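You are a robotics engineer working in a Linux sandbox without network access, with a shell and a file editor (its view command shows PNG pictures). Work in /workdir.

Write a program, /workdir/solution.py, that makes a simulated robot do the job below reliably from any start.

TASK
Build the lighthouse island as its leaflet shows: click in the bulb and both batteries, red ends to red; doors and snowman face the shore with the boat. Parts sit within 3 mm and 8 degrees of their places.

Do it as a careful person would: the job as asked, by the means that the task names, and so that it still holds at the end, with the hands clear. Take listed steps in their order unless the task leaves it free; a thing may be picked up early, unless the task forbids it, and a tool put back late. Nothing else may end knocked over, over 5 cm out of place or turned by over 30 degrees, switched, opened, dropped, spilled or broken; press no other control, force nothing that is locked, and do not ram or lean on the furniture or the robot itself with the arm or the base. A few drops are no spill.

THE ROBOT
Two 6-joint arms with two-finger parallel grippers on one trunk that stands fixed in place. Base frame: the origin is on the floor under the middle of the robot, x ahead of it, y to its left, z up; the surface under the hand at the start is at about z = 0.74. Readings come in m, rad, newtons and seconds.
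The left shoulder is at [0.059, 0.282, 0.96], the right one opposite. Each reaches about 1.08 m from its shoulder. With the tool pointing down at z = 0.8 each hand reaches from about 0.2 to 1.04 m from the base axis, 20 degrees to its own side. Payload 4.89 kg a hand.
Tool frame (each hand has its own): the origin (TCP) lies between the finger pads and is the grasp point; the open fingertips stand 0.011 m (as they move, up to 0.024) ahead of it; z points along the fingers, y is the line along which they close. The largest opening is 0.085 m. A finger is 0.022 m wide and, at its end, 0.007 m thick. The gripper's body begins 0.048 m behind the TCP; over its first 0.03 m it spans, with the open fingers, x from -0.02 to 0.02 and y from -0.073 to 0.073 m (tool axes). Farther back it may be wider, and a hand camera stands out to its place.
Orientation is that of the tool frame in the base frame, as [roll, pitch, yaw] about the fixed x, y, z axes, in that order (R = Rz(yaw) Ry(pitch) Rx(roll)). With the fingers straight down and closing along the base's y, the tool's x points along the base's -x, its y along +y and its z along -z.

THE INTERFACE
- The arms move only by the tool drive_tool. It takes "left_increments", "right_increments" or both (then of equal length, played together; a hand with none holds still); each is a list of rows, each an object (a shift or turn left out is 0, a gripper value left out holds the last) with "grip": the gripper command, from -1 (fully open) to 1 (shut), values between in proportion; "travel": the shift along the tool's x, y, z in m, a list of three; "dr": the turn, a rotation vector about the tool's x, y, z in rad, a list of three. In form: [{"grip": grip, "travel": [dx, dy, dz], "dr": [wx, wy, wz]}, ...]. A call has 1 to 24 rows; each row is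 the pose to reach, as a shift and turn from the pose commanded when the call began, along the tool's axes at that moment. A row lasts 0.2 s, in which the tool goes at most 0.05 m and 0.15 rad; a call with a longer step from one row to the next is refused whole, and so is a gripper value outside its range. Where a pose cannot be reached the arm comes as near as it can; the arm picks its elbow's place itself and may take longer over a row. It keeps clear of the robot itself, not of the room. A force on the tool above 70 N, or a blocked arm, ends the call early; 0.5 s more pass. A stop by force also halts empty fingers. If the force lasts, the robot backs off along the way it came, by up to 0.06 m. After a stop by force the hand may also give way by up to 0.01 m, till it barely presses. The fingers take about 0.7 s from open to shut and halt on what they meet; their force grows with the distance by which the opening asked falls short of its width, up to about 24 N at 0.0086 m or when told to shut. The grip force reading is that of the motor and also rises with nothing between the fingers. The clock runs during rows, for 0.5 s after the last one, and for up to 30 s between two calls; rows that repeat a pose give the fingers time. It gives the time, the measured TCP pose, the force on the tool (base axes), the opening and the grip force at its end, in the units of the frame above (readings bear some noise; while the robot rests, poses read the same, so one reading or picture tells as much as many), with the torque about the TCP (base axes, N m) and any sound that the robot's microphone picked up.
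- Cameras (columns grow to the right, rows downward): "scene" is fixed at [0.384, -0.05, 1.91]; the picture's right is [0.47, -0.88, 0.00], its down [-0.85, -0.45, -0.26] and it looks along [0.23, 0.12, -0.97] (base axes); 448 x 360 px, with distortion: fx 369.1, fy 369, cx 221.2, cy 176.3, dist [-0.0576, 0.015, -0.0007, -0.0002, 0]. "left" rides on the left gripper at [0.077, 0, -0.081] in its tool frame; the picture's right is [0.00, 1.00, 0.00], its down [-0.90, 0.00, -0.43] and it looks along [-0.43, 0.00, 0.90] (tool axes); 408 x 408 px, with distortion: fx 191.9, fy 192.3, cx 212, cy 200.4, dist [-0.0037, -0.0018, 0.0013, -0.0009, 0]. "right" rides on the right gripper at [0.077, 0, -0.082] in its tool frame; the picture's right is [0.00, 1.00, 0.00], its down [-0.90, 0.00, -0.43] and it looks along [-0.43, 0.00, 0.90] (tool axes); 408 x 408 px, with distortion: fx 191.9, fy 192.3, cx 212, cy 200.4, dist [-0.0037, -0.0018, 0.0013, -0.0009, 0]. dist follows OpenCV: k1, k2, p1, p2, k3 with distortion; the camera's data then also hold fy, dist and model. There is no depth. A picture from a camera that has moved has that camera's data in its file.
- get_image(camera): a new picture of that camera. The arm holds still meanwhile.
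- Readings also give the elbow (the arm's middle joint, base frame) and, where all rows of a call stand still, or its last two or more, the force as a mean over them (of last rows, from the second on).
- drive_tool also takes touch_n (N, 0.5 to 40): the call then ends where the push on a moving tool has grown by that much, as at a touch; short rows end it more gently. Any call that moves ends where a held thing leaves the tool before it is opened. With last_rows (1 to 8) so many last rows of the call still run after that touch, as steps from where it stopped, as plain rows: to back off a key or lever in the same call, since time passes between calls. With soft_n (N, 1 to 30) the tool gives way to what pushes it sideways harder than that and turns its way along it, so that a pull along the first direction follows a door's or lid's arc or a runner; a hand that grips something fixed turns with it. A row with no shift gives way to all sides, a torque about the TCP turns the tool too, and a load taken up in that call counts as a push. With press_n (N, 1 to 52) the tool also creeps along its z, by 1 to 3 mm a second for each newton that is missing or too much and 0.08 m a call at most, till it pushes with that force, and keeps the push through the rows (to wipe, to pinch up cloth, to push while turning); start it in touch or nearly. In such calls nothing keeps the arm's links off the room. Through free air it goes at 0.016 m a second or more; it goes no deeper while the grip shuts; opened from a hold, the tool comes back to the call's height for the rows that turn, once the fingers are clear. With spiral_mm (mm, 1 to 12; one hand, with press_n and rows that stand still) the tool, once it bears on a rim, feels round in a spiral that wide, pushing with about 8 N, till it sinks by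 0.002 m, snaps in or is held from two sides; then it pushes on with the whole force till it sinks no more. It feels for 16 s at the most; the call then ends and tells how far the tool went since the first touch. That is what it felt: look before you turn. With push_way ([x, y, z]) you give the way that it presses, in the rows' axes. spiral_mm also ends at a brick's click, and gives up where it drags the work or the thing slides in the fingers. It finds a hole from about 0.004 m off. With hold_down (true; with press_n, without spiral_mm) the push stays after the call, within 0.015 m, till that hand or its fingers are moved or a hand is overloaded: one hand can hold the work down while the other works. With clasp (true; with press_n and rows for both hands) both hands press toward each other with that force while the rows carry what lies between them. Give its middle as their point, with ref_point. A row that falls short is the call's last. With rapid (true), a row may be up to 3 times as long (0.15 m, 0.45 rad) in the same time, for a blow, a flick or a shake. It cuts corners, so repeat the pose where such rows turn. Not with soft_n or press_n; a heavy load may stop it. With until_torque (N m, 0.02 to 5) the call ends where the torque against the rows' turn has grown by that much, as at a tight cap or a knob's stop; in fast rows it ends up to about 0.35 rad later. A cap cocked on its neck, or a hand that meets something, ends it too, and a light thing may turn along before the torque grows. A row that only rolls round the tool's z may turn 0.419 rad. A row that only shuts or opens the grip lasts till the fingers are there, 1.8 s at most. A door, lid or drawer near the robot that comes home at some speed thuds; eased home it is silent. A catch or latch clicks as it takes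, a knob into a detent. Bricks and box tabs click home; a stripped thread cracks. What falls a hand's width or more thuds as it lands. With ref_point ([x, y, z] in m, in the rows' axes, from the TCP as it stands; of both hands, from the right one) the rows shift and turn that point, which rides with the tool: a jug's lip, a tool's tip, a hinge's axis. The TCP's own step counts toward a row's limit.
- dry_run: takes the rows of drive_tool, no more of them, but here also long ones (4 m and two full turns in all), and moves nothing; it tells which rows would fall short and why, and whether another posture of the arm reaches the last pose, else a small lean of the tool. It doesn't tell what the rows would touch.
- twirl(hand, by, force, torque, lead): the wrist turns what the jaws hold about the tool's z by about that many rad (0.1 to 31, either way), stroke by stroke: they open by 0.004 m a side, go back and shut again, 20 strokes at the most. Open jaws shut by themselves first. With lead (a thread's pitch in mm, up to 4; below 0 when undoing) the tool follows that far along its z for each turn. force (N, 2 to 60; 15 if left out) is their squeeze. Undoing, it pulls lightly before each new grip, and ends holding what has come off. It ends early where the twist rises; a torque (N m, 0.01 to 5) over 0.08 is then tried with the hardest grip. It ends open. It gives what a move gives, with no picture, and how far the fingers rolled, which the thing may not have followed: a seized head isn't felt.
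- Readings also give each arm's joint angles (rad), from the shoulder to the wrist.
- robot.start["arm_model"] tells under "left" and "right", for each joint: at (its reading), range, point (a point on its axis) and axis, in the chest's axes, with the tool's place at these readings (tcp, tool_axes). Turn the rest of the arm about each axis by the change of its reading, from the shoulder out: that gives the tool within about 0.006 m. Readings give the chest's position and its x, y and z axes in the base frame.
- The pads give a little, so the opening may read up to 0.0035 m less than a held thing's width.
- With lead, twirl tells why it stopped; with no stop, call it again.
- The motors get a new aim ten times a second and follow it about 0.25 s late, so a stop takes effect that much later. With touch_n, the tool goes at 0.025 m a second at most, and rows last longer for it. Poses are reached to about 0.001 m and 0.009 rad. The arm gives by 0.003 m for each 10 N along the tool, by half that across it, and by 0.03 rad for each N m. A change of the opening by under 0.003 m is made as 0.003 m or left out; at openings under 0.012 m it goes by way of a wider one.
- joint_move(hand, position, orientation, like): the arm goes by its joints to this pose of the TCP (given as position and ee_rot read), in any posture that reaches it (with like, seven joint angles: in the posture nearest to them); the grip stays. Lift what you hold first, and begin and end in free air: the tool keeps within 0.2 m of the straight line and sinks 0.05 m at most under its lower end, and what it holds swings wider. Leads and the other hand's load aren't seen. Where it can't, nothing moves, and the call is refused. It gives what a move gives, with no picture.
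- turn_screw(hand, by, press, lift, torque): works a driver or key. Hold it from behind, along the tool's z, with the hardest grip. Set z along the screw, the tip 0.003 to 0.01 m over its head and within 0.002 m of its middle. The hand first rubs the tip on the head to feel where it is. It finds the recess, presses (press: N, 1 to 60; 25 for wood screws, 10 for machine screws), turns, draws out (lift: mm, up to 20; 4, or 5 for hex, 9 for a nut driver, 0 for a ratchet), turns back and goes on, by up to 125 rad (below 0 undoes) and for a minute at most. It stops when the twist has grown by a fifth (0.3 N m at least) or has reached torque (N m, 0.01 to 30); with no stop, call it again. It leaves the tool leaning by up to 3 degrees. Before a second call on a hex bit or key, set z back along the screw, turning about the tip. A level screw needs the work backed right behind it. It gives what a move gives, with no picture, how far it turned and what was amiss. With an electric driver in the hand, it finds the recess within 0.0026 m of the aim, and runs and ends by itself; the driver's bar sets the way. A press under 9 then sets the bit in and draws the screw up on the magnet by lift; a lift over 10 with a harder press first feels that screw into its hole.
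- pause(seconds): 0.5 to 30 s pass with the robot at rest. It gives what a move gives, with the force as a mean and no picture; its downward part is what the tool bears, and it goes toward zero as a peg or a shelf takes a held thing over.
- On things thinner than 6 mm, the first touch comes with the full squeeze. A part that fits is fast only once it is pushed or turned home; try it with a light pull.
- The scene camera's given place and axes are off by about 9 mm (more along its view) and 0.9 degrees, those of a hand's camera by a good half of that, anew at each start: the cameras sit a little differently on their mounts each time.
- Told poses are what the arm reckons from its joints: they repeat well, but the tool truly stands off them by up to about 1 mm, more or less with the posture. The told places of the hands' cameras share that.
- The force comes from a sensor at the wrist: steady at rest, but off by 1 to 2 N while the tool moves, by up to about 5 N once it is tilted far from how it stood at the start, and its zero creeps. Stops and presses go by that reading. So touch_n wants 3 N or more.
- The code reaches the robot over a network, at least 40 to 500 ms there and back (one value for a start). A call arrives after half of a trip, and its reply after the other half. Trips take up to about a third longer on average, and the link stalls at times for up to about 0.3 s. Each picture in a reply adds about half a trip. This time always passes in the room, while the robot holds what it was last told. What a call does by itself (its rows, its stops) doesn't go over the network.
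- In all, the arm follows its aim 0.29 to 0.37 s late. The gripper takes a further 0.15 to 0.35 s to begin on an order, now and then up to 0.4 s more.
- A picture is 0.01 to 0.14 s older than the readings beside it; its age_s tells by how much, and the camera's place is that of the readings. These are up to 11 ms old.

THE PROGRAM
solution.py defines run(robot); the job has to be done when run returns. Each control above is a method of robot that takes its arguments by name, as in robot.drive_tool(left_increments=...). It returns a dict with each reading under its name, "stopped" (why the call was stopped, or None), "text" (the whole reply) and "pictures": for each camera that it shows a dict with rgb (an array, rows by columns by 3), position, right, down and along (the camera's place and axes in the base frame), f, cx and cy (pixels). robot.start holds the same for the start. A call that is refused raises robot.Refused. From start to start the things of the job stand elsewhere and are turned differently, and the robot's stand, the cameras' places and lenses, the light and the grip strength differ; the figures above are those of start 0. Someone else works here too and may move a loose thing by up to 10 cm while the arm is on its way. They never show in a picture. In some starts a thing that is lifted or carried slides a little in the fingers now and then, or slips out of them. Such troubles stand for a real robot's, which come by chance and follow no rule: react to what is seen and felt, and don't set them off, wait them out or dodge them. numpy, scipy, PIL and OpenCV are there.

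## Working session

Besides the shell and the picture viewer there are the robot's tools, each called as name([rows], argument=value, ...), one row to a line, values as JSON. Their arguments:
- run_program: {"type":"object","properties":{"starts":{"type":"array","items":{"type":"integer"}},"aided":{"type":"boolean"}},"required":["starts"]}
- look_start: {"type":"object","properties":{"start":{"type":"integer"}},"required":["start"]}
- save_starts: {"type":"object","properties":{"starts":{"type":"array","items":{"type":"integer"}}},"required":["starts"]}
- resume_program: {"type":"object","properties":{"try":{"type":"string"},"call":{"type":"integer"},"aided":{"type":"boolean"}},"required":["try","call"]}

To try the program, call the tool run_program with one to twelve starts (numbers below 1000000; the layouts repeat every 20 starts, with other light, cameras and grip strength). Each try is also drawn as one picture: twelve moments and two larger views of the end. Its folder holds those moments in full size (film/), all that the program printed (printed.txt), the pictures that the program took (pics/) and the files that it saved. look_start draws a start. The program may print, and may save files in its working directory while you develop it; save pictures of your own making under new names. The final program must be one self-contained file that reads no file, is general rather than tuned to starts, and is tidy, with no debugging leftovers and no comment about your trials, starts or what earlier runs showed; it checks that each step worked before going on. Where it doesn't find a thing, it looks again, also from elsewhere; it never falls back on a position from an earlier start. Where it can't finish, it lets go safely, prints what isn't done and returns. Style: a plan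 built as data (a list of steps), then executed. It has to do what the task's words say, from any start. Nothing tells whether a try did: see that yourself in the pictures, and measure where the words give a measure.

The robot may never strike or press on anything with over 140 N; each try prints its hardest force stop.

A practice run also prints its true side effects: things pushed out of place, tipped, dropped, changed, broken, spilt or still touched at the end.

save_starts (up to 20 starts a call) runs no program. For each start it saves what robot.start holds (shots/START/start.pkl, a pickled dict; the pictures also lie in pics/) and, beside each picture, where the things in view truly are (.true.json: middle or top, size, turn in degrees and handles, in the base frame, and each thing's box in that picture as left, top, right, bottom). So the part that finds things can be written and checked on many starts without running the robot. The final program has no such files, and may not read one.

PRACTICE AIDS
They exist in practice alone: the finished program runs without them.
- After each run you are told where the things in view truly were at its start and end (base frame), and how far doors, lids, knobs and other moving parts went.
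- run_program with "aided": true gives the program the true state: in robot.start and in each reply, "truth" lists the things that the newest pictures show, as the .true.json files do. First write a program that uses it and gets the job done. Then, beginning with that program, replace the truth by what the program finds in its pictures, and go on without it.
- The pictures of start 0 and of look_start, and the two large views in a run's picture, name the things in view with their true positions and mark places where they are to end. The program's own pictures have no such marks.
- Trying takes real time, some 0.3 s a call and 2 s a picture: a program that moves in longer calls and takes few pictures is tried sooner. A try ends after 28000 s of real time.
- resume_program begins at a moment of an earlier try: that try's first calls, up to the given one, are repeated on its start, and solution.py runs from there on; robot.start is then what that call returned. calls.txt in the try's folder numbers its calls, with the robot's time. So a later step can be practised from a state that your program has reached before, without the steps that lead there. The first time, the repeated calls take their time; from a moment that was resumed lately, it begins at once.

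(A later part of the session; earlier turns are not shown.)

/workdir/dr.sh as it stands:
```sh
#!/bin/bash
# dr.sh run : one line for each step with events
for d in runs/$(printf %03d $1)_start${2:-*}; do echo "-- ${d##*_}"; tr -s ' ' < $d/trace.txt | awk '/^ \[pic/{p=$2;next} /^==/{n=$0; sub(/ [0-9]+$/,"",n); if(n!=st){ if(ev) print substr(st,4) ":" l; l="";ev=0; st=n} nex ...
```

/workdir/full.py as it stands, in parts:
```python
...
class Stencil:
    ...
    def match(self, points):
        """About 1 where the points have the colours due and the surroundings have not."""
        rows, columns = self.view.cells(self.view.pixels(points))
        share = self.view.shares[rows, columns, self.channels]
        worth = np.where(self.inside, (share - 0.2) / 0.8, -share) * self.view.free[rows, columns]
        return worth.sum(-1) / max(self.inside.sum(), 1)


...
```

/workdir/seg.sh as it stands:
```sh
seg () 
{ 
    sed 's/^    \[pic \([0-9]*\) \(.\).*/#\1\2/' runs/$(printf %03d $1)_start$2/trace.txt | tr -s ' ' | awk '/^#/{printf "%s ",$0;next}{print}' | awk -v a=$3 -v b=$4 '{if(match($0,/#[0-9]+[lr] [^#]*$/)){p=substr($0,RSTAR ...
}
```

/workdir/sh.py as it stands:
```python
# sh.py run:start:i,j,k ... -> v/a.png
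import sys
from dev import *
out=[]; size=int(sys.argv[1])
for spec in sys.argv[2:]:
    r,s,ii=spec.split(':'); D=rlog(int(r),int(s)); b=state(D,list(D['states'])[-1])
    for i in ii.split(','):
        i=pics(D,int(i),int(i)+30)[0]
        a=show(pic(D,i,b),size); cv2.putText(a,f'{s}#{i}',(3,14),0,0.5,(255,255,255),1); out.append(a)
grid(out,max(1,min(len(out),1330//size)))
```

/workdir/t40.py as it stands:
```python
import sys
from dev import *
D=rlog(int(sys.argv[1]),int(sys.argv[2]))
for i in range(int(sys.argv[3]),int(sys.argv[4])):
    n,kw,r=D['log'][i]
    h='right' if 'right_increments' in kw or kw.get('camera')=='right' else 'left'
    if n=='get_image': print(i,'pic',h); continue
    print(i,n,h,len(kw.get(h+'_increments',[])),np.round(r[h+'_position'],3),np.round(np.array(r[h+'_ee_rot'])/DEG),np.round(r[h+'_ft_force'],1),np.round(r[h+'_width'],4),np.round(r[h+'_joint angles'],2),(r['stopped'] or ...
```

run_program(starts=[1,4,6,8,11,13])

```text
start 1: the program ran to its end; ended at 721 s after 342 calls; force stops 0; side effects: none; picture: runs/026_start1/film.png
truly, at the start (base frame, m): island base middle [0.522, 0.067, 0.761], turned 0.0 degrees; widest tower ring middle [0.558, 0.236, 0.756], turned 66.0 degrees; wide tower ring middle [0.738, 0.128, 0.756], turned -121.0 degrees; medium tower ring middle [0.876, 0.251, 0.756], turned 36.0 degrees; narrow tower ring middle [0.698, 0.235, 0.756], turned 157.0 degrees; narrowest tower ring middle [0.788, 0.337, 0.756], turned -3.0 degrees; lighthouse gallery middle [0.532, 0.325, 0.75], turned 7.0 degrees; lantern pane middle [0.614, 0.334, 0.758], turned 180.0 degrees; lantern dome middle [0.777, 0.267, 0.757], turned -85.0 degrees; keeper cottage middle [0.524, -0.387, 0.759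], turned 170.0 degrees; cottage roof middle [0.854, -0.376, 0.762], turned 97.0 degrees; palm trunk middle [0.626, -0.165, 0.776], turned 110.0 degrees; palm crown middle [0.457, -0.22, 0.754], turned 125.0 degrees; palm trunk middle [0.492, -0.12, 0.776], turned 96.0 degrees; palm crown middle [0.583, -0.233, 0.754], turned 92.0 degrees; little rowboat middle [0.766, -0.266, 0.753], turned -6.0 degrees
truly, at the end (base frame, m): island base middle [0.522, 0.067, 0.761], turned 0.0 degrees; widest tower ring middle [0.558, 0.236, 0.756], turned 66.0 degrees; wide tower ring middle [0.738, 0.128, 0.756], turned -121.0 degrees; medium tower ring middle [0.876, 0.251, 0.756], turned 36.0 degrees; narrow tower ring middle [0.698, 0.235, 0.756], turned 157.0 degrees; narrowest tower ring middle [0.788, 0.337, 0.756], turned -3.0 degrees; lighthouse gallery middle [0.532, 0.325, 0.75], turned 7.0 degrees; lantern pane middle [0.614, 0.334, 0.758], turned 180.0 degrees; lantern dome middle [0.777, 0.267, 0.757], turned -85.0 degrees; keeper cottage middle [0.488, 0.023, 0.786], turned 160.0 degrees; cottage roof middle [0.854, -0.376, 0.762], turned 97.0 degrees; palm trunk middle [0.626, -0.165, 0.776], turned 110.0 degrees; palm crown middle [0.457, -0.22, 0.754], turned 125.0 degrees; palm trunk middle [0.492, -0.12, 0.776], turned 96.0 degrees; palm crown middle [0.583, -0.233, 0.754], turned 92.0 degrees; little rowboat middle [0.766, -0.266, 0.753], turned -6.0 degrees
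Not done: cottage, roof, widest ring, wide ring, medium ring, narrow ring, narrowest ring, gallery, bulb, pane, dome, back palm trunk, front palm trunk, back palm crown, front palm crown, snowman, boat

start 4: the program ran to its end; ended at 959 s after 489 calls; force stops 0; side effects: lh roof is still touched; picture: runs/026_start4/film.png
truly, at the start (base frame, m): island base middle [0.624, -0.064, 0.761], turned 16.0 degrees; widest tower ring middle [0.849, 0.262, 0.756], turned 71.0 degrees; wide tower ring middle [0.846, 0.158, 0.756], turned -57.0 degrees; medium tower ring middle [0.967, 0.282, 0.756], turned -15.0 degrees; narrow tower ring middle [0.591, 0.085, 0.756], turned -3.0 degrees; narrowest tower ring middle [0.691, 0.134, 0.756], turned 0.0 degrees; lighthouse gallery middle [0.636, 0.225, 0.75], turned 85.0 degrees; lantern pane middle [0.751, 0.246, 0.758], turned 31.0 degrees; lantern dome middle [0.833, 0.353, 0.757], turned -63.0 degrees; keeper cottage middle [0.534, -0.423, 0.759], turned 53.0 degrees; cottage roof middle [0.873, -0.191, 0.762], turned -105.0 degrees; palm trunk middle [0.664, -0.224, 0.776], turned 25.0 degrees; palm crown middle [0.679, -0.462, 0.754], turned -162.0 degrees; palm trunk middle [0.793, -0.423, 0.776], turned -180.0 degrees; palm crown middle [0.951, -0.381, 0.754], turned 95.0 degrees; little rowboat middle [0.734, -0.343, 0.753], turned -58.0 degrees
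truly, at the end (base frame, m): island base middle [0.54, -0.097, 0.761], turned 29.0 degrees; wide tower ring middle [0.846, 0.158, 0.756], turned -57.0 degrees; medium tower ring middle [0.967, 0.282, 0.756], turned -15.0 degrees; narrow tower ring middle [0.591, 0.085, 0.756], turned -3.0 degrees; narrowest tower ring middle [0.691, 0.134, 0.756], turned 0.0 degrees; lighthouse gallery middle [0.636, 0.225, 0.75], turned 85.0 degrees; lantern pane middle [0.751, 0.246, 0.758], turned 31.0 degrees; lantern dome middle [0.833, 0.353, 0.757], turned -63.0 degrees; keeper cottage middle [0.546, -0.061, 0.783], turned 29.0 degrees; cottage roof middle [0.6, 0.272, 0.792], turned 61.0 degrees; palm trunk middle [0.664, -0.224, 0.776], turned 25.0 degrees; palm crown middle [0.679, -0.462, 0.754], turned -162.0 degrees; palm trunk middle [0.793, -0.423, 0.776], turned -180.0 degrees; palm crown middle [0.951, -0.381, 0.754], turned 95.0 degrees; little rowboat middle [0.734, -0.343, 0.753], turned -58.0 degrees; sand snowman middle [0.735, -0.229, 0.766], turned 80.0 degrees
Not done: roof, widest ring, wide ring, medium ring, narrow ring, narrowest ring, gallery, bulb, pane, dome, back palm trunk, front palm trunk, back palm crown, front palm crown, snowman, boat

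start 6: the program ran to its end; ended at 441 s after 213 calls; force stops 0; side effects: none; picture: runs/026_start6/film.png
truly, at the start (base frame, m): island base middle [0.67, -0.112, 0.761], turned -5.0 degrees; widest tower ring middle [0.659, 0.045, 0.756], turned -24.0 degrees; wide tower ring middle [0.823, 0.085, 0.756], turned -75.0 degrees; medium tower ring middle [1.004, 0.212, 0.756], turned 91.0 degrees; narrow tower ring middle [0.55, 0.071, 0.756], turned -113.0 degrees; narrowest tower ring middle [0.69, 0.209, 0.756], turned -149.0 degrees; lighthouse gallery middle [0.892, 0.272, 0.75], turned -121.0 degrees; lantern pane middle [0.492, 0.146, 0.758], turned 65.0 degrees; lantern dome middle [0.791, 0.236, 0.757], turned -70.0 degrees; keeper cottage middle [0.584, -0.29, 0.759], turned -103.0 degrees; cottage roof middle [0.809, -0.369, 0.762], turned 169.0 degrees; palm trunk middle [0.725, -0.36, 0.776], turned -87.0 degrees; palm crown middle [0.861, -0.509, 0.754], turned -151.0 degrees; palm trunk middle [0.826, -0.236, 0.776], turned -123.0 degrees; palm crown middle [0.997, -0.431, 0.754], turned -134.0 degrees; little rowboat middle [0.947, -0.34, 0.753], turned 147.0 degrees
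truly, at the end (base frame, m): island base middle [0.67, -0.112, 0.761], turned -5.0 degrees; widest tower ring middle [0.659, 0.045, 0.756], turned -24.0 degrees; wide tower ring middle [0.823, 0.085, 0.756], turned -75.0 degrees; narrow tower ring middle [0.55, 0.071, 0.756], turned -113.0 degrees; lantern pane middle [0.492, 0.146, 0.758], turned 65.0 degrees; keeper cottage middle [0.81, -0.056, 0.775], turned -97.0 degrees; cottage roof middle [0.809, -0.369, 0.762], turned 169.0 degrees; palm trunk middle [0.725, -0.36, 0.776], turned -87.0 degrees; palm crown middle [0.861, -0.509, 0.754], turned -151.0 degrees; palm trunk middle [0.826, -0.236, 0.776], turned -123.0 degrees; palm crown middle [0.997, -0.431, 0.754], turned -134.0 degrees; little rowboat middle [0.947, -0.34, 0.753], turned 147.0 degrees; sand snowman middle [0.605, -0.48, 0.766], turned -134.0 degrees; small battery middle [0.696, -0.072, 0.778], turned -6.0 degrees; small battery middle [0.694, -0.101, 0.778], turned -7.0 degrees
Not done: cottage, roof, widest ring, wide ring, medium ring, narrow ring, narrowest ring, gallery, bulb, pane, dome, back palm trunk, front palm trunk, back palm crown, front palm crown, snowman, boat

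start 8: the program ran to its end; ended at 1005 s after 464 calls; force stops 0; side effects: none; picture: runs/026_start8/film.png
truly, at the start (base frame, m): island base middle [0.575, -0.04, 0.761], turned -90.0 degrees; widest tower ring middle [0.461, 0.192, 0.756], turned -83.0 degrees; wide tower ring middle [0.69, 0.152, 0.756], turned -116.0 degrees; medium tower ring middle [0.887, 0.252, 0.756], turned 6.0 degrees; narrow tower ring middle [0.537, 0.172, 0.756], turned -179.0 degrees; narrowest tower ring middle [0.812, 0.266, 0.756], turned 69.0 degrees; lighthouse gallery middle [0.631, 0.319, 0.75], turned -23.0 degrees; lantern pane middle [0.381, 0.233, 0.758], turned 43.0 degrees; lantern dome middle [0.331, -0.032, 0.757], turned -97.0 degrees; keeper cottage middle [0.377, -0.308, 0.759], turned -97.0 degrees; cottage roof middle [0.39, -0.516, 0.762], turned -19.0 degrees; palm trunk middle [0.451, -0.321, 0.776], turned -85.0 degrees; palm crown middle [0.822, -0.373, 0.754], turned 153.0 degrees; palm trunk middle [0.389, -0.189, 0.776], turned -126.0 degrees; palm crown middle [0.703, -0.364, 0.754], turned -151.0 degrees; little rowboat middle [0.43, -0.042, 0.753], turned 11.0 degrees
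truly, at the end (base frame, m): island base middle [0.575, -0.04, 0.761], turned -90.0 degrees; widest tower ring middle [0.593, 0.044, 0.78], turned -89.0 degrees; wide tower ring middle [0.593, 0.045, 0.806], turned -48.0 degrees; medium tower ring middle [0.593, 0.045, 0.832], turned -24.0 degrees; narrow tower ring middle [0.554, -0.004, 0.784], turned -174.0 degrees; narrowest tower ring middle [0.812, 0.266, 0.756], turned 69.0 degrees; lighthouse gallery middle [0.631, 0.319, 0.75], turned -23.0 degrees; lantern pane middle [0.381, 0.233, 0.758], turned 43.0 degrees; lantern dome middle [0.331, -0.032, 0.757], turned -97.0 degrees; keeper cottage middle [0.603, -0.062, 0.783], turned -90.0 degrees; cottage roof middle [0.603, -0.062, 0.817], turned -89.0 degrees; palm trunk middle [0.451, -0.321, 0.776], turned -85.0 degrees; palm crown middle [0.822, -0.373, 0.754], turned 153.0 degrees; palm trunk middle [0.389, -0.189, 0.776], turned -126.0 degrees; palm crown middle [0.703, -0.364, 0.754], turned -151.0 degrees; little rowboat middle [0.43, -0.042, 0.753], turned 11.0 degrees
Not done: medium ring, narrow ring, narrowest ring, gallery, bulb, pane, dome, back palm trunk, front palm trunk, back palm crown, front palm crown, snowman, boat

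start 11: the program ran to its end; ended at 541 s after 283 calls; force stops 0; side effects: none; picture: runs/026_start11/film.png
truly, at the start (base frame, m): island base middle [0.601, -0.045, 0.761], turned 9.0 degrees; widest tower ring middle [0.74, 0.191, 0.756], turned 3.0 degrees; wide tower ring middle [0.505, 0.229, 0.756], turned 163.0 degrees; medium tower ring middle [0.783, 0.301, 0.756], turned -88.0 degrees; narrow tower ring middle [0.652, 0.195, 0.756], turned -40.0 degrees; narrowest tower ring middle [0.959, 0.246, 0.756], turned 125.0 degrees; lighthouse gallery middle [0.61, 0.343, 0.75], turned -128.0 degrees; lantern pane middle [0.939, 0.386, 0.758], turned -160.0 degrees; lantern dome middle [0.858, 0.119, 0.757], turned 2.0 degrees; keeper cottage middle [0.702, -0.437, 0.759], turned -77.0 degrees; cottage roof middle [0.756, -0.32, 0.762], turned -6.0 degrees; palm trunk middle [0.679, -0.23, 0.776], turned -95.0 degrees; palm crown middle [0.554, -0.276, 0.754], turned -62.0 degrees; palm trunk middle [0.825, -0.48, 0.776], turned -4.0 degrees; palm crown middle [0.93, -0.345, 0.754], turned -3.0 degrees; little rowboat middle [0.828, -0.168, 0.753], turned 135.0 degrees
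truly, at the end (base frame, m): island base middle [0.601, -0.045, 0.761], turned 9.0 degrees; widest tower ring middle [0.74, 0.191, 0.756], turned 3.0 degrees; wide tower ring middle [0.505, 0.229, 0.756], turned 163.0 degrees; medium tower ring middle [0.783, 0.301, 0.756], turned -88.0 degrees; narrow tower ring middle [0.652, 0.195, 0.756], turned -40.0 degrees; narrowest tower ring middle [0.959, 0.246, 0.756], turned 125.0 degrees; lighthouse gallery middle [0.61, 0.343, 0.75], turned -128.0 degrees; lantern pane middle [0.939, 0.386, 0.758], turned -160.0 degrees; lantern dome middle [0.858, 0.119, 0.757], turned 2.0 degrees; keeper cottage middle [0.618, -0.014, 0.783], turned 8.0 degrees; cottage roof middle [0.591, -0.077, 0.802], turned 5.0 degrees; palm trunk middle [0.679, -0.23, 0.776], turned -95.0 degrees; palm crown middle [0.554, -0.276, 0.754], turned -62.0 degrees; palm trunk middle [0.825, -0.48, 0.776], turned -4.0 degrees; palm crown middle [0.93, -0.345, 0.754], turned -3.0 degrees; little rowboat middle [0.828, -0.168, 0.753], turned 135.0 degrees
Not done: cottage, roof, widest ring, wide ring, medium ring, narrow ring, narrowest ring, gallery, bulb, pane, dome, back palm trunk, front palm trunk, back palm crown, front palm crown, snowman, boat

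start 13: the program ran to its end; ended at 1645 s after 870 calls; force stops 0; side effects: none; picture: runs/026_start13/film.png
truly, at the start (base frame, m): island base middle [0.683, 0.009, 0.761], turned -92.0 degrees; widest tower ring middle [0.602, 0.316, 0.756], turned -96.0 degrees; wide tower ring middle [0.703, 0.215, 0.756], turned -132.0 degrees; medium tower ring middle [0.873, 0.389, 0.756], turned 124.0 degrees; narrow tower ring middle [0.468, 0.16, 0.756], turned -132.0 degrees; narrowest tower ring middle [0.88, 0.205, 0.756], turned 52.0 degrees; lighthouse gallery middle [0.523, 0.404, 0.75], turned 123.0 degrees; lantern pane middle [0.493, 0.251, 0.758], turned -47.0 degrees; lantern dome middle [0.871, 0.283, 0.757], turned 26.0 degrees; keeper cottage middle [0.527, -0.051, 0.759], turned -9.0 degrees; cottage roof middle [0.76, -0.275, 0.762], turned 18.0 degrees; palm trunk middle [0.514, -0.155, 0.776], turned -153.0 degrees; palm crown middle [0.659, -0.336, 0.754], turned 77.0 degrees; palm trunk middle [0.91, -0.405, 0.776], turned -129.0 degrees; palm crown middle [0.431, -0.281, 0.754], turned 74.0 degrees; little rowboat middle [0.602, -0.225, 0.753], turned -95.0 degrees
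truly, at the end (base frame, m): island base middle [0.684, 0.009, 0.761], turned -92.0 degrees; widest tower ring middle [0.704, 0.093, 0.78], turned -92.0 degrees; wide tower ring middle [0.705, 0.093, 0.806], turned -149.0 degrees; medium tower ring middle [0.704, 0.093, 0.832], turned 108.0 degrees; narrow tower ring middle [0.704, 0.093, 0.858], turned 153.0 degrees; narrowest tower ring middle [0.704, 0.093, 0.884], turned -6.0 degrees; lighthouse gallery middle [0.704, 0.093, 0.904], turned -3.0 degrees; lantern pane middle [0.704, 0.092, 0.924], turned -168.0 degrees; lantern dome middle [0.705, 0.092, 0.952], turned -171.0 degrees; keeper cottage middle [0.71, -0.014, 0.783], turned -92.0 degrees; cottage roof middle [0.71, -0.014, 0.817], turned 88.0 degrees; palm trunk middle [0.716, -0.098, 0.8], turned -140.0 degrees; palm crown middle [0.715, -0.097, 0.842], turned 113.0 degrees; palm trunk middle [0.642, -0.09, 0.8], turned -101.0 degrees; palm crown middle [0.643, -0.088, 0.842], turned 62.0 degrees; little rowboat middle [0.637, 0.009, 0.777], turned -92.0 degrees
The lighthouse island is built.
```

```bash
cd /workdir; sed -i 's|/^restage/{|/^askew/{l=l" A("$(NF-1)","$NF")";ev=1} /^restage/{|' dr.sh; ./dr.sh 26 "*" 330
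```

```text
-- start1
back battery: |r0 0.75 DROP[0.48 0.14 0.74]#53 |r0 0.72
cottage: |r0 0.68 DROP[0.49 0.04 0.74]#117
cottage: |r0S 0.39 <cottage is not as it was seen #154>
cottage: |r0S 0.37 <cottage is not as it was seen #234>
cottage: A(-0.1,1.) A(-0.17,1.) A(-0.19,0.96) <PRINT no cottage is to be seen #341>
-- start11
roof: |r0 0.79 DROP[ 0.6 -0.05 0.74]#112
cottage: <cottage is out of place #123> |r0S 1. <cottage is not as it was seen #125>
front battery: <CHECK FAILED #137> <island anew 0.61 [ 0.5 -1.59] -0.05 #141>
cottage: |r0S 0.58 <cottage is not as it was seen #178>
cottage: A(0.18,0.96) A(0.12,1.) <PRINT no cottage is to be seen #282>
-- start13
wide ring: |r0 0.72 <wide ring slipped out of the fingers #144> |r0 0.72
narrow ring: |r0 0.74 DROP[ 0.72 -0.13 0.74]#179
narrowest ring: |r0 0.76 DROP[ 0.73 -0.13 0.74]#242
gallery: |r0 0.5 DROP[ 0.76 -0.08 0.74]#287
bulb: |r0 0.74 DROP[0.76 0.05 0.74]#321
pane: |r0 0.82 DROP[0.61 0.03 0.74]#363
pane: |r1 0.34 <pane is not as it was seen #376>
dome: |r0 0.79 <dome is not as it was seen #397> |r0 0.76 DROP[ 0.69 -0.13 0.74]#404
back palm crown: |r0 0.73 DROP[ 0.69 -0.13 0.74]#498
front palm crown: |r0 0.34 <palm crown cannot be got at #582> |r1 0.37 <palm crown cannot be got at #584> A(0.53,1.) RESTAGE <palm crown slipped out of the fingers #684>
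front palm crown: A(0.57,1.) RESTAGE |r0 0.69
-- start4
back battery: |r0 0.62 DROP[ 0.59 -0.01 0.74]#54 |r0 0.77
front battery: |r0 0.61 DROP[0.63 0.01 0.74]#90
front battery: |r0 0.52 RESTAGE SLID0.3 |r0 0.79
cottage: |r0 0.65 <cottage has turned in the fingers #156> |r0 0.68 <island anew 0.59 [-44.88 -13.4 ] 7. #185> SLID0.2 <cottage has turned in the fingers #192> |r0 0.55 <cottage is not as it was seen #203> |r0 0.75 <island anew 0.61 [-39.29 -19.7 ] 6.4 #220>
roof: |r0 0.84 DROP[ 0.65 -0.13 0.74]#233
roof: |r0 0.46 <fingers met something beside the roof #244>
roof: |r0 0.51 <fingers met something beside the roof #251>
roof: |r0 0.53 <fingers met something beside the roof #258>
roof: |r0 0.5 <fingers met something beside the roof #270>
roof: |r0 0.47 <fingers met something beside the roof #283>
roof: |r0 0.51 <fingers met something beside the roof #294>
roof: |r0 0.52 <fingers met something beside the roof #305>
roof: |r0 0.51 s s s s s s s s s s s s s <roof does not go in #362> <TROUBLE there is no room to put the roof down #376> <TROUBLE there is no room to put the roof down #391> <TROUBLE there is no room to put the roof down #406> <TROUBLE there is no room to put the roof down #421> <TROUBLE there is no room to put the roof down #43
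-- start6
front battery: |r0 0.58 s s
cottage: |r0 0.65 DROP[ 0.8 -0.06 0.74]#102
cottage: A(0.23,1.) A(-0.21,0.98) <PRINT no cottage is to be seen #212>
-- start8
back battery: |r0 0.65 DROP[0.55 0.09 0.74]#53 |r0 0.56
front battery: |r0 0.36 s s
cottage: |r0 0.65 DROP[ 0.53 -0.18 0.74]#119
cottage: A(0.37,1.) RESTAGE SLID0.09 |r0 0.44
roof: |r0 0.83 DROP[0.64 0.07 0.74]#260
roof: |r0 0.38 <fingers met something beside the roof #272> |r0 0.52 <fingers met something beside the roof #280>
roof: |r0 0.37 <fingers met something beside the roof #287>
roof: |r0 0.52 <fingers met something beside the roof #294> |r0 0.52 <fingers met something beside the roof #299> |r0 0.41 <fingers met something beside the roof #307> |r0 0.53 <fingers met something beside the roof #317> |r0 0.52 <fingers met something beside the roof #325> |r0 0.56 <roof is not as it was seen #330> |r0 0.5 <fi
roof: |r0S 0.34 <fingers missed the roof #343> |r0 0.79
wide ring: |r0 0.65 DROP[0.52 0.07 0.74]#384
narrow ring: |r0 0.74 DROP[ 0.55 -0.01 0.74]#454
```

```bash
cd /workdir && . ./seg.sh; seg 26 4 140 232; python t40.py 26 4 150 162 | cut -c1-170;  python t40.py 26 4 180 196 | cut -c1-170
```

```text
#140r refind cottage 0.62 [-0.16 -0.11] -0.05
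front cottage 0. 0. -0.77
#142r refind cottage 0.66 [0.17 0.01] 0.01
front cottage 0. 0. -0.9
#144r refind cottage 0.63 [ 0.12 -0.08] 0.06
front cottage 1.26 0. 0.76
route right 2.59 53. -0. 0. 14.
#146r refind cottage 0.64 [-0.28 -0.15] -0.13
gripped cottage 60. [-0.2 -0.43 0.16] [-0.3 0.2 2.8]
#149r held [-0.03 -0.43 0.03] 0.82
#151r load 0.86
island [-0.19 1.06] -0.78 0.67
lag 0 [-3.17 -0.01 -5.25] [-0.15 -0.72 0.23]
lag 1 [-3.15 -0.11 -5.15] [-0.15 -0.72 0.23]
lag 2 [-3.11 0.11 -4.75] [ 0.14 -0.55 0.23]
#156r load 0.15
PRINT cottage: the cottage has turned in the fingers
TROUBLE the cottage has turned in the fingers
lag 0 [ 2.07 -0.83 -1.26] [0.42 0.31 0.3 ]
lag 1 [ 2.07 -0.83 -1.26] [0.42 0.31 0.3 ]
#160r bare 209 0.91
load 0.1
put down cottage [ 0.53 -0.29] 0.91 -0.29 [0.3 0.1 1.3]
#164r #168r thing 0 [ 0.55 -0.29 0.74] 0.68
#170r refind cottage 0.7 [-0.08 0.35] 0.05
front cottage 0. 0. -0.77
#172r refind cottage 0.68 [ 0.3 -0.05] 0.01
front cottage 0. 0. -0.91
#174r refind cottage 0.58 [-0.04 -0.49] -0.01
front cottage 0.87 0. 0.76
route right 2.32 1.15 -0. 0. 14.
#176r refind cottage 0.67 [-0.37 0.04] -0.04
gripped cottage 60. [-0.04 0.18 -0.15] [-0.3 0.1 0.7]
#179r held [ 0.32 -0.26 -0.01] 0.85
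#181r load 0.81
island [-0.49 2.37] 0.2 0.06
#183r #185r island anew 0.59 [-44.88 -13.4 ] 7.
#187r load 0.86
island [0.03 0.38] -0.07 0.65
lag 0 [-3.43 0.81 -6.37] [-0.06 -0.61 0.3 ]
lag 1 [-2.17 0.15 -6.27] [-0.18 -0.15 0.18]
#192r load 0.28
 SLID 0.2 [5.48 3.72 8.75]
PRINT cottage: the cottage has turned in the fingers
TROUBLE the cottage has turned in the fingers
#194r bare 205 1.
load 0.91
put down cottage [ 0.53 -0.31] -0.98 9.11 [1. 0.1 0.4]
#197r #201r thing 0 [ 0.53 -0.31 0.74] 0.55
#203r refind cottage 0.06 [-16.51 3.24] 15.83
PRINT cottage: the cottage is not as it was seen
TROUBLE the cottage is not as it was seen
#205r thing 0 [ 0.48 -0.38 0.74] 0.75
#207r refind cottage 0.65 [0.17 0.46] 0.05
front cottage 0. 0. -0.94
#209r refind cottage 0.6 [-0.05 -0.89] 0.
front cottage 1.23 0. 0.86
route right 2.39 15.37 -0. 0. 14.
#211r refind cottage 0.68 [0.09 0.05] -0.06
gripped cottage 60. [-0.39 0.07 0.16] [ 0.1 -0.2 0.1]
#214r held [-0.19 -0.3 0.04] 0.86
#216r load 0.87
island [2.06 3.71] 4.11 0.06
#218r #220r island anew 0.61 [-39.29 -19.7 ] 6.4
#222r load 0.86
island [-0.1 0.04] -0.08 0.67
#225r load 0.8
set cottage 0 -0.01 [0.24 0.07] [ 0.2 -0.1 0.8] True False 0.06 [0. 0.]
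#228r island [ 0.29 -0.2 ] 0.18 0.7
check cottage [ 0.05 0.01 -0.05] 0.86
front cottage 0.98 0. 0.86
== roof 228
thing 0 [ 0.87 -0.19 0.74] 0.84
route right 0.69 74.67 -0. 0. 14.
#230r refind roof 0.73 [-0.35 -0.01] 0.25
gripped roof 16. [ 0.1 -0.6 -0.11] [-0.3 -0.2 0.6]
150 drive_tool right 23 [ 0.711 -0.008  0.822] [-180.   -0. -163.] [-0.4  0.1 -0.4] 0.06 [0.39 0.83 0.   1.23 2.05 1.57 0.09] 
151 pic right
152 drive_tool right 6 [ 0.641 -0.029  0.831] [-180.    1. -164.] [ 8.6  4.  10.3] 0.06 [0.4  0.66 0.   1.51 2.18 1.57 0.13] 
153 drive_tool right 1 [ 0.641 -0.029  0.83 ] [-180.    1. -164.] [ 8.4  3.2 11. ] 0.06 [0.4  0.66 0.   1.51 2.18 1.57 0.13] 
154 drive_tool right 2 [ 0.64  -0.029  0.83 ] [-180.    0. -164.] [15.5  5.1 16.7] 0.06 [0.4  0.67 0.   1.51 2.18 1.58 0.13] 
155 drive_tool right 15 [ 0.637 -0.031  0.806] [-180.   -1. -164.] [1.8 0.7 0.7] 0.0604 [0.4  0.7  0.   1.52 2.21 1.58 0.13] stopped in row 14 (right hand): the force on 
156 pic right
157 drive_tool right 16 [ 0.576 -0.292  0.797] [-179.   -1.  180.] [-0.2  0.3 -0.1] 0.0604 [-0.01  0.42  0.    2.05  2.46  1.58  0.  ] 
158 drive_tool right 1 [ 0.576 -0.292  0.797] [-179.   -1.  180.] [-0.2  0.2 -0.3] 0.0604 [-0.01  0.42  0.    2.05  2.46  1.58  0.  ] 
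159 drive_tool right 2 [ 0.577 -0.29   0.796] [-180.   -0. -180.] [-0.2 -0.2 -0.6] 0.0604 [-0.01  0.43  0.    2.05  2.47  1.57 -0.01] 
160 pic right
161 drive_tool right 6 [ 0.53  -0.291  0.826] [-180.   -0. -180.] [ 0.4  0.  -0.5] 0.0604 [-0.01  0.28  0.    2.16  2.44  1.57 -0.01] 
180 drive_tool right 19 [ 0.712 -0.01   0.823] [-180.   -0. -164.] [-0.1 -0.2 -0.1] 0.06 [0.39 0.83 0.   1.23 2.05 1.57 0.11] 
181 pic right
182 drive_tool right 14 [ 0.584 -0.114  1.05 ] [-180.    0.  180.] [ 0.2  0.1 -0.6] 0.06 [0.31 0.26 0.   1.52 1.77 1.57 0.31] 
183 pic right
184 drive_tool right 7 [ 0.584 -0.013  1.05 ] [-180.    0. -180.] [ 0.  -0.3 -0.5] 0.06 [0.46 0.39 0.   1.33 1.73 1.57 0.46] 
185 pic right
186 drive_tool right 13 [ 0.66  -0.012  0.823] [ 180.    0. -157.] [-0.2 -0.2 -0.2] 0.06 [0.41 0.73 0.   1.42 2.15 1.57 0.01] 
187 pic right
188 drive_tool right 6 [ 0.592 -0.04   0.832] [ 180.    1. -157.] [ 8.2  3.2 10.3] 0.06 [0.41 0.57 0.   1.67 2.26 1.57 0.02] 
189 drive_tool right 1 [ 0.591 -0.041  0.832] [ 180.    0. -157.] [ 3.4  2.2 11. ] 0.06 [0.41 0.57 0.   1.67 2.25 1.57 0.02] 
190 drive_tool right 2 [ 0.589 -0.041  0.826] [ 180.    0. -157.] [ 4.8  2.7 12. ] 0.06 [0.41 0.58 0.   1.68 2.26 1.57 0.01] 
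191 drive_tool right 13 [ 0.587 -0.043  0.814] [-180.    0. -157.] [0.9 0.3 1.2] 0.06 [0.41 0.59 0.   1.69 2.28 1.57 0.01] stopped in row 8 (right hand): the force on the
192 pic right
193 drive_tool right 15 [ 0.567 -0.312  0.803] [-180.    9.  180.] [ 0.3  0.4 -0.3] 0.06 [-0.05  0.37  0.    2.2   2.72  1.56 -0.05] 
194 pic right
195 drive_tool right 5 [ 0.522 -0.311  0.796] [-180.    9.  180.] [ 0.5 -0.2  0. ] 0.06 [-0.06  0.32  0.    2.33  2.79  1.56 -0.05] 
```

```bash
cd /workdir && . ./seg.sh; seg 26 4 50 136 | grep -v "^#.*refind\|^held\|^route" | cut -c1-130 | head -60; python sh.py 440 26:4:151,156,181,187,192,222
```

```text
gripped battery 14.1 [ 0.29 -0.21 0.63] [1. 0.4 0.3]
#54l held [ 0.17 -0.08 0.14] 0.77
DROP back battery [ 0.59 -0.01 0.74]
PRINT back battery: the battery slipped out of the fingers
TROUBLE the battery slipped out of the fingers
#61l thing 0 [0.49 0.12 0.74] 0.77
gripped battery 14.1 [-0.32 -0.12 0. ] [0.3 0.5 1. ]
#66l held [-0.9 -0.12 0.29] 0.76
#69l load 0.8
island [-0.03 -0.23] 0.89 0.67
#72l load 0.73
set back battery 0 1.11 [0.78 0.21] [1.3 1.1 0.3] True False 0.23 [0. 0.]
#75l touch [0.5 0.02 6.47] [ 0.1 -0.4 2. ] False
press [0.4 0.02 2.47] [0.6 0.9 5.7] True
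lag 0 [-0.28 -0.11 3.43] [0.09 0. 0.01]
lag 1 [-0.19 -0.08 3.13] [0.09 0. 0.01]
#84l island [-0.04 -0.52] -0.02 0.71
check back battery [-0.91 0.54 -0.34] 0.78
== front battery 84
thing 0 [ 0.86 -0.1 0.74] 0.61
gripped battery 13.7 [ 1.32 -1.7 -1.13] [0. 0.2 0.6]
#90r held [-0.21 -0.07 -0.1 ] 0.65
DROP front battery [0.63 0.01 0.74]
PRINT front battery: the battery slipped out of the fingers
TROUBLE the battery slipped out of the fingers
== back battery 95
#97r #99r island [0.01 1.15] -0.87 0.71
check back battery [ 1.59 -0.85 0.11] 0.68
== front battery 99
thing 0 [0.62 0.06 0.74] 0.52
restage battery right 7.05 [0.49 0.19]
gripped battery 50. [ 0.43 -0.59 -0.23] [-0.7 -0.4 2.8]
#104r held [-0.17 0.53 0.21] 0.85
#106r bare 287 1.
load 0.46
 SLID 0.3 [ 0.48 -2.43 0. ]
put down battery [0.49 0.19] -2.99 -9.97 [-0.1 -0.1 1.1]
#109r #114l thing 0 [0.49 0.19 0.74] 0.79
gripped battery 14.1 [-0.24 0.31 -0.4 ] [0.4 0.7 0.7]
#119l held [-0.1 -0.05 0.25] 0.82
#121l load 0.84
island [-0.17 -1.53] 0.72 0.74
#124l load 0.71
set front battery 0 0.45 [-0.06 0.55] [-0.3 0. -0.1] True False 0.16 [0. 0.]
#127l touch [-0.02 0.29 6.09] [0.5 0.8 1.4] False
press [ 0.08 -0.21 0.89] [-1.2 1.2 7.4] True
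lag 0 [-0.27 -0.09 3.81] [-0.38 0. -0.14]
lag 1 [-0.36 -0.12 3.71] [-0.38 0. -0.14]
#136l island [0.18 0.29] 0.01 0.8
check front battery [ 0.19 -0.09 0.5 ] 0.74
== cottage 136
thing 0 [ 0.53 -0.42 0.74] 0.65
lag 0 [1.6 0.17 0.07] [-0.01 0.09 -0.17]
```

View /workdir/v/a.png

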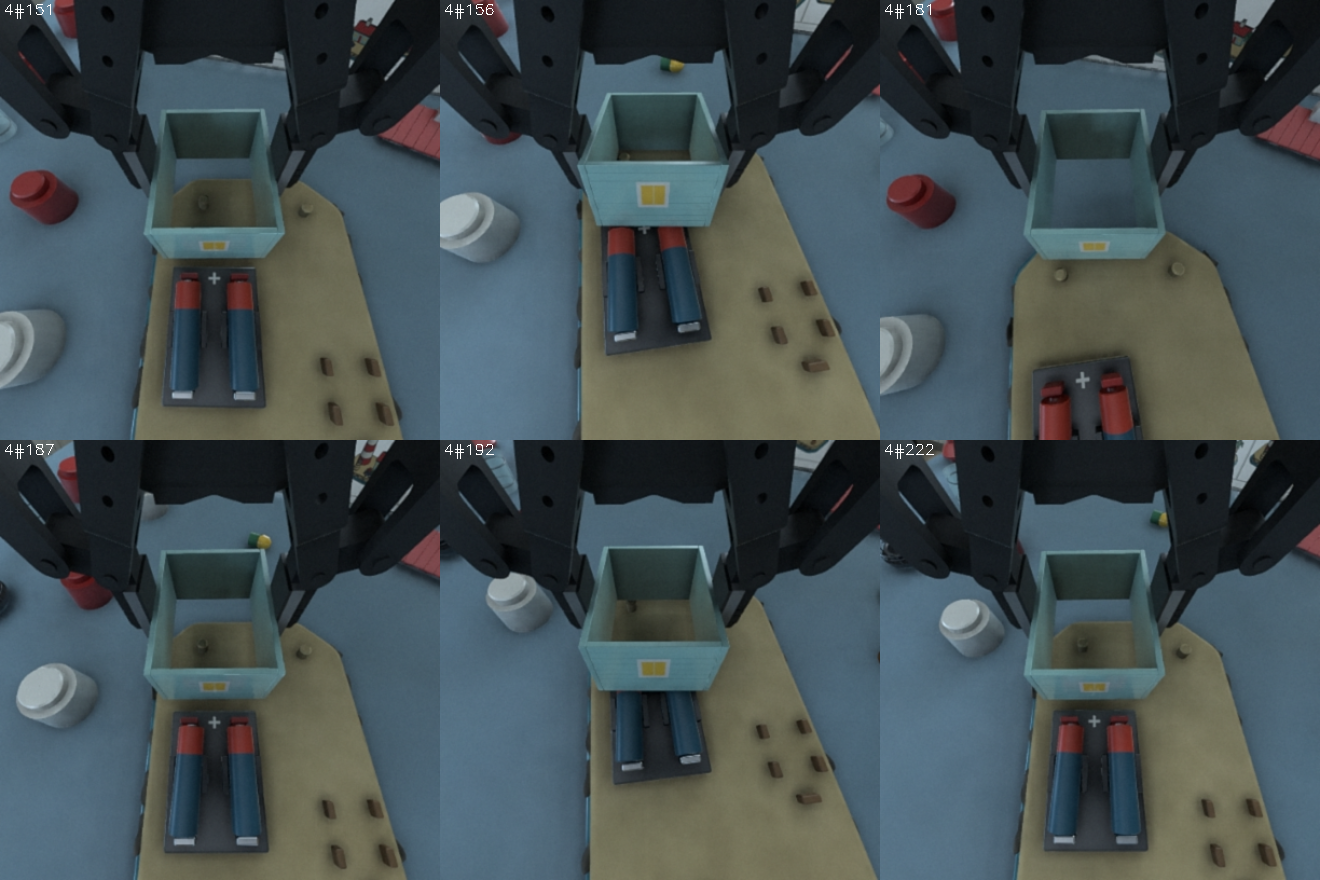

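```bash
cd /workdir && cat runs/01[78]_*/trace.txt runs/02[126]_*/trace.txt | python -c "
import sys,re,collections,numpy as np
S=collections.defaultdict(list); last=None; first=None
for l in sys.stdin:
    if l.startswith('thing'): last=(int(l.split()[1]),float(l.split()[-1]))
    m=re.match(r'refind ([a-z ]+) ([\d.]+) ',l)
    if m and last and last[0]==0: pend=(m[1],last[1],float(m[2]))
    if l.startswith('held') and last and last[0]==0: S[pend[0]].append(pend[1:])
for k,v in S.items():
    v=np.array(v); print('%-15s n=%d thing p2,10,50'%(k,len(v)),np.percentile(v[:,0],[2,10,50]).round(2),'refind',np.percentile(v[:,1],[0,2,10,50]).round(2),'ratio',np.percentile(v[:,1]/v[:,0],[0,2,10]).round(2))
"
```

```text
battery         n=45 thing p2,10,50 [0.49 0.56 0.66] refind [0.43 0.44 0.46 0.6 ] ratio [0.66 0.66 0.73]
cottage         n=24 thing p2,10,50 [0.49 0.57 0.65] refind [0.56 0.6  0.65 0.7 ] ratio [0.89 0.9  0.95]
roof            n=21 thing p2,10,50 [0.54 0.78 0.84] refind [0.46 0.5  0.65 0.75] ratio [0.76 0.78 0.84]
widest ring     n=15 thing p2,10,50 [0.71 0.71 0.76] refind [0.66 0.66 0.69 0.77] ratio [0.91 0.91 0.92]
wide ring       n=16 thing p2,10,50 [0.66 0.69 0.72] refind [0.64 0.64 0.65 0.71] ratio [0.79 0.82 0.89]
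medium ring     n=15 thing p2,10,50 [0.69 0.71 0.74] refind [0.62 0.65 0.72 0.77] ratio [0.89 0.9  0.96]
narrow ring     n=15 thing p2,10,50 [0.6  0.69 0.74] refind [0.66 0.67 0.69 0.73] ratio [0.87 0.88 0.92]
narrowest ring  n=13 thing p2,10,50 [0.66 0.68 0.75] refind [0.63 0.64 0.7  0.77] ratio [0.95 0.96 0.99]
gallery         n=16 thing p2,10,50 [0.5  0.52 0.6 ] refind [0.43 0.43 0.44 0.48] ratio [0.7  0.72 0.77]
bulb            n=17 thing p2,10,50 [0.44 0.62 0.76] refind [0.64 0.65 0.67 0.74] ratio [0.84 0.85 0.89]
pane            n=12 thing p2,10,50 [0.62 0.7  0.82] refind [0.7  0.71 0.75 0.8 ] ratio [0.9  0.91 0.92]
dome            n=11 thing p2,10,50 [0.74 0.76 0.81] refind [0.69 0.69 0.69 0.73] ratio [0.84 0.84 0.85]
palm trunk      n=24 thing p2,10,50 [0.6  0.62 0.66] refind [0.59 0.59 0.6  0.66] ratio [0.87 0.87 0.89]
palm crown      n=23 thing p2,10,50 [0.65 0.68 0.7 ] refind [0.61 0.62 0.63 0.68] ratio [0.86 0.88 0.9 ]
snowman         n=17 thing p2,10,50 [0.51 0.53 0.6 ] refind [0.49 0.49 0.51 0.58] ratio [0.5  0.51 0.54]
boat            n=13 thing p2,10,50 [0.41 0.44 0.5 ] refind [0.35 0.36 0.39 0.58] ratio [0.79 0.79 0.82]
```

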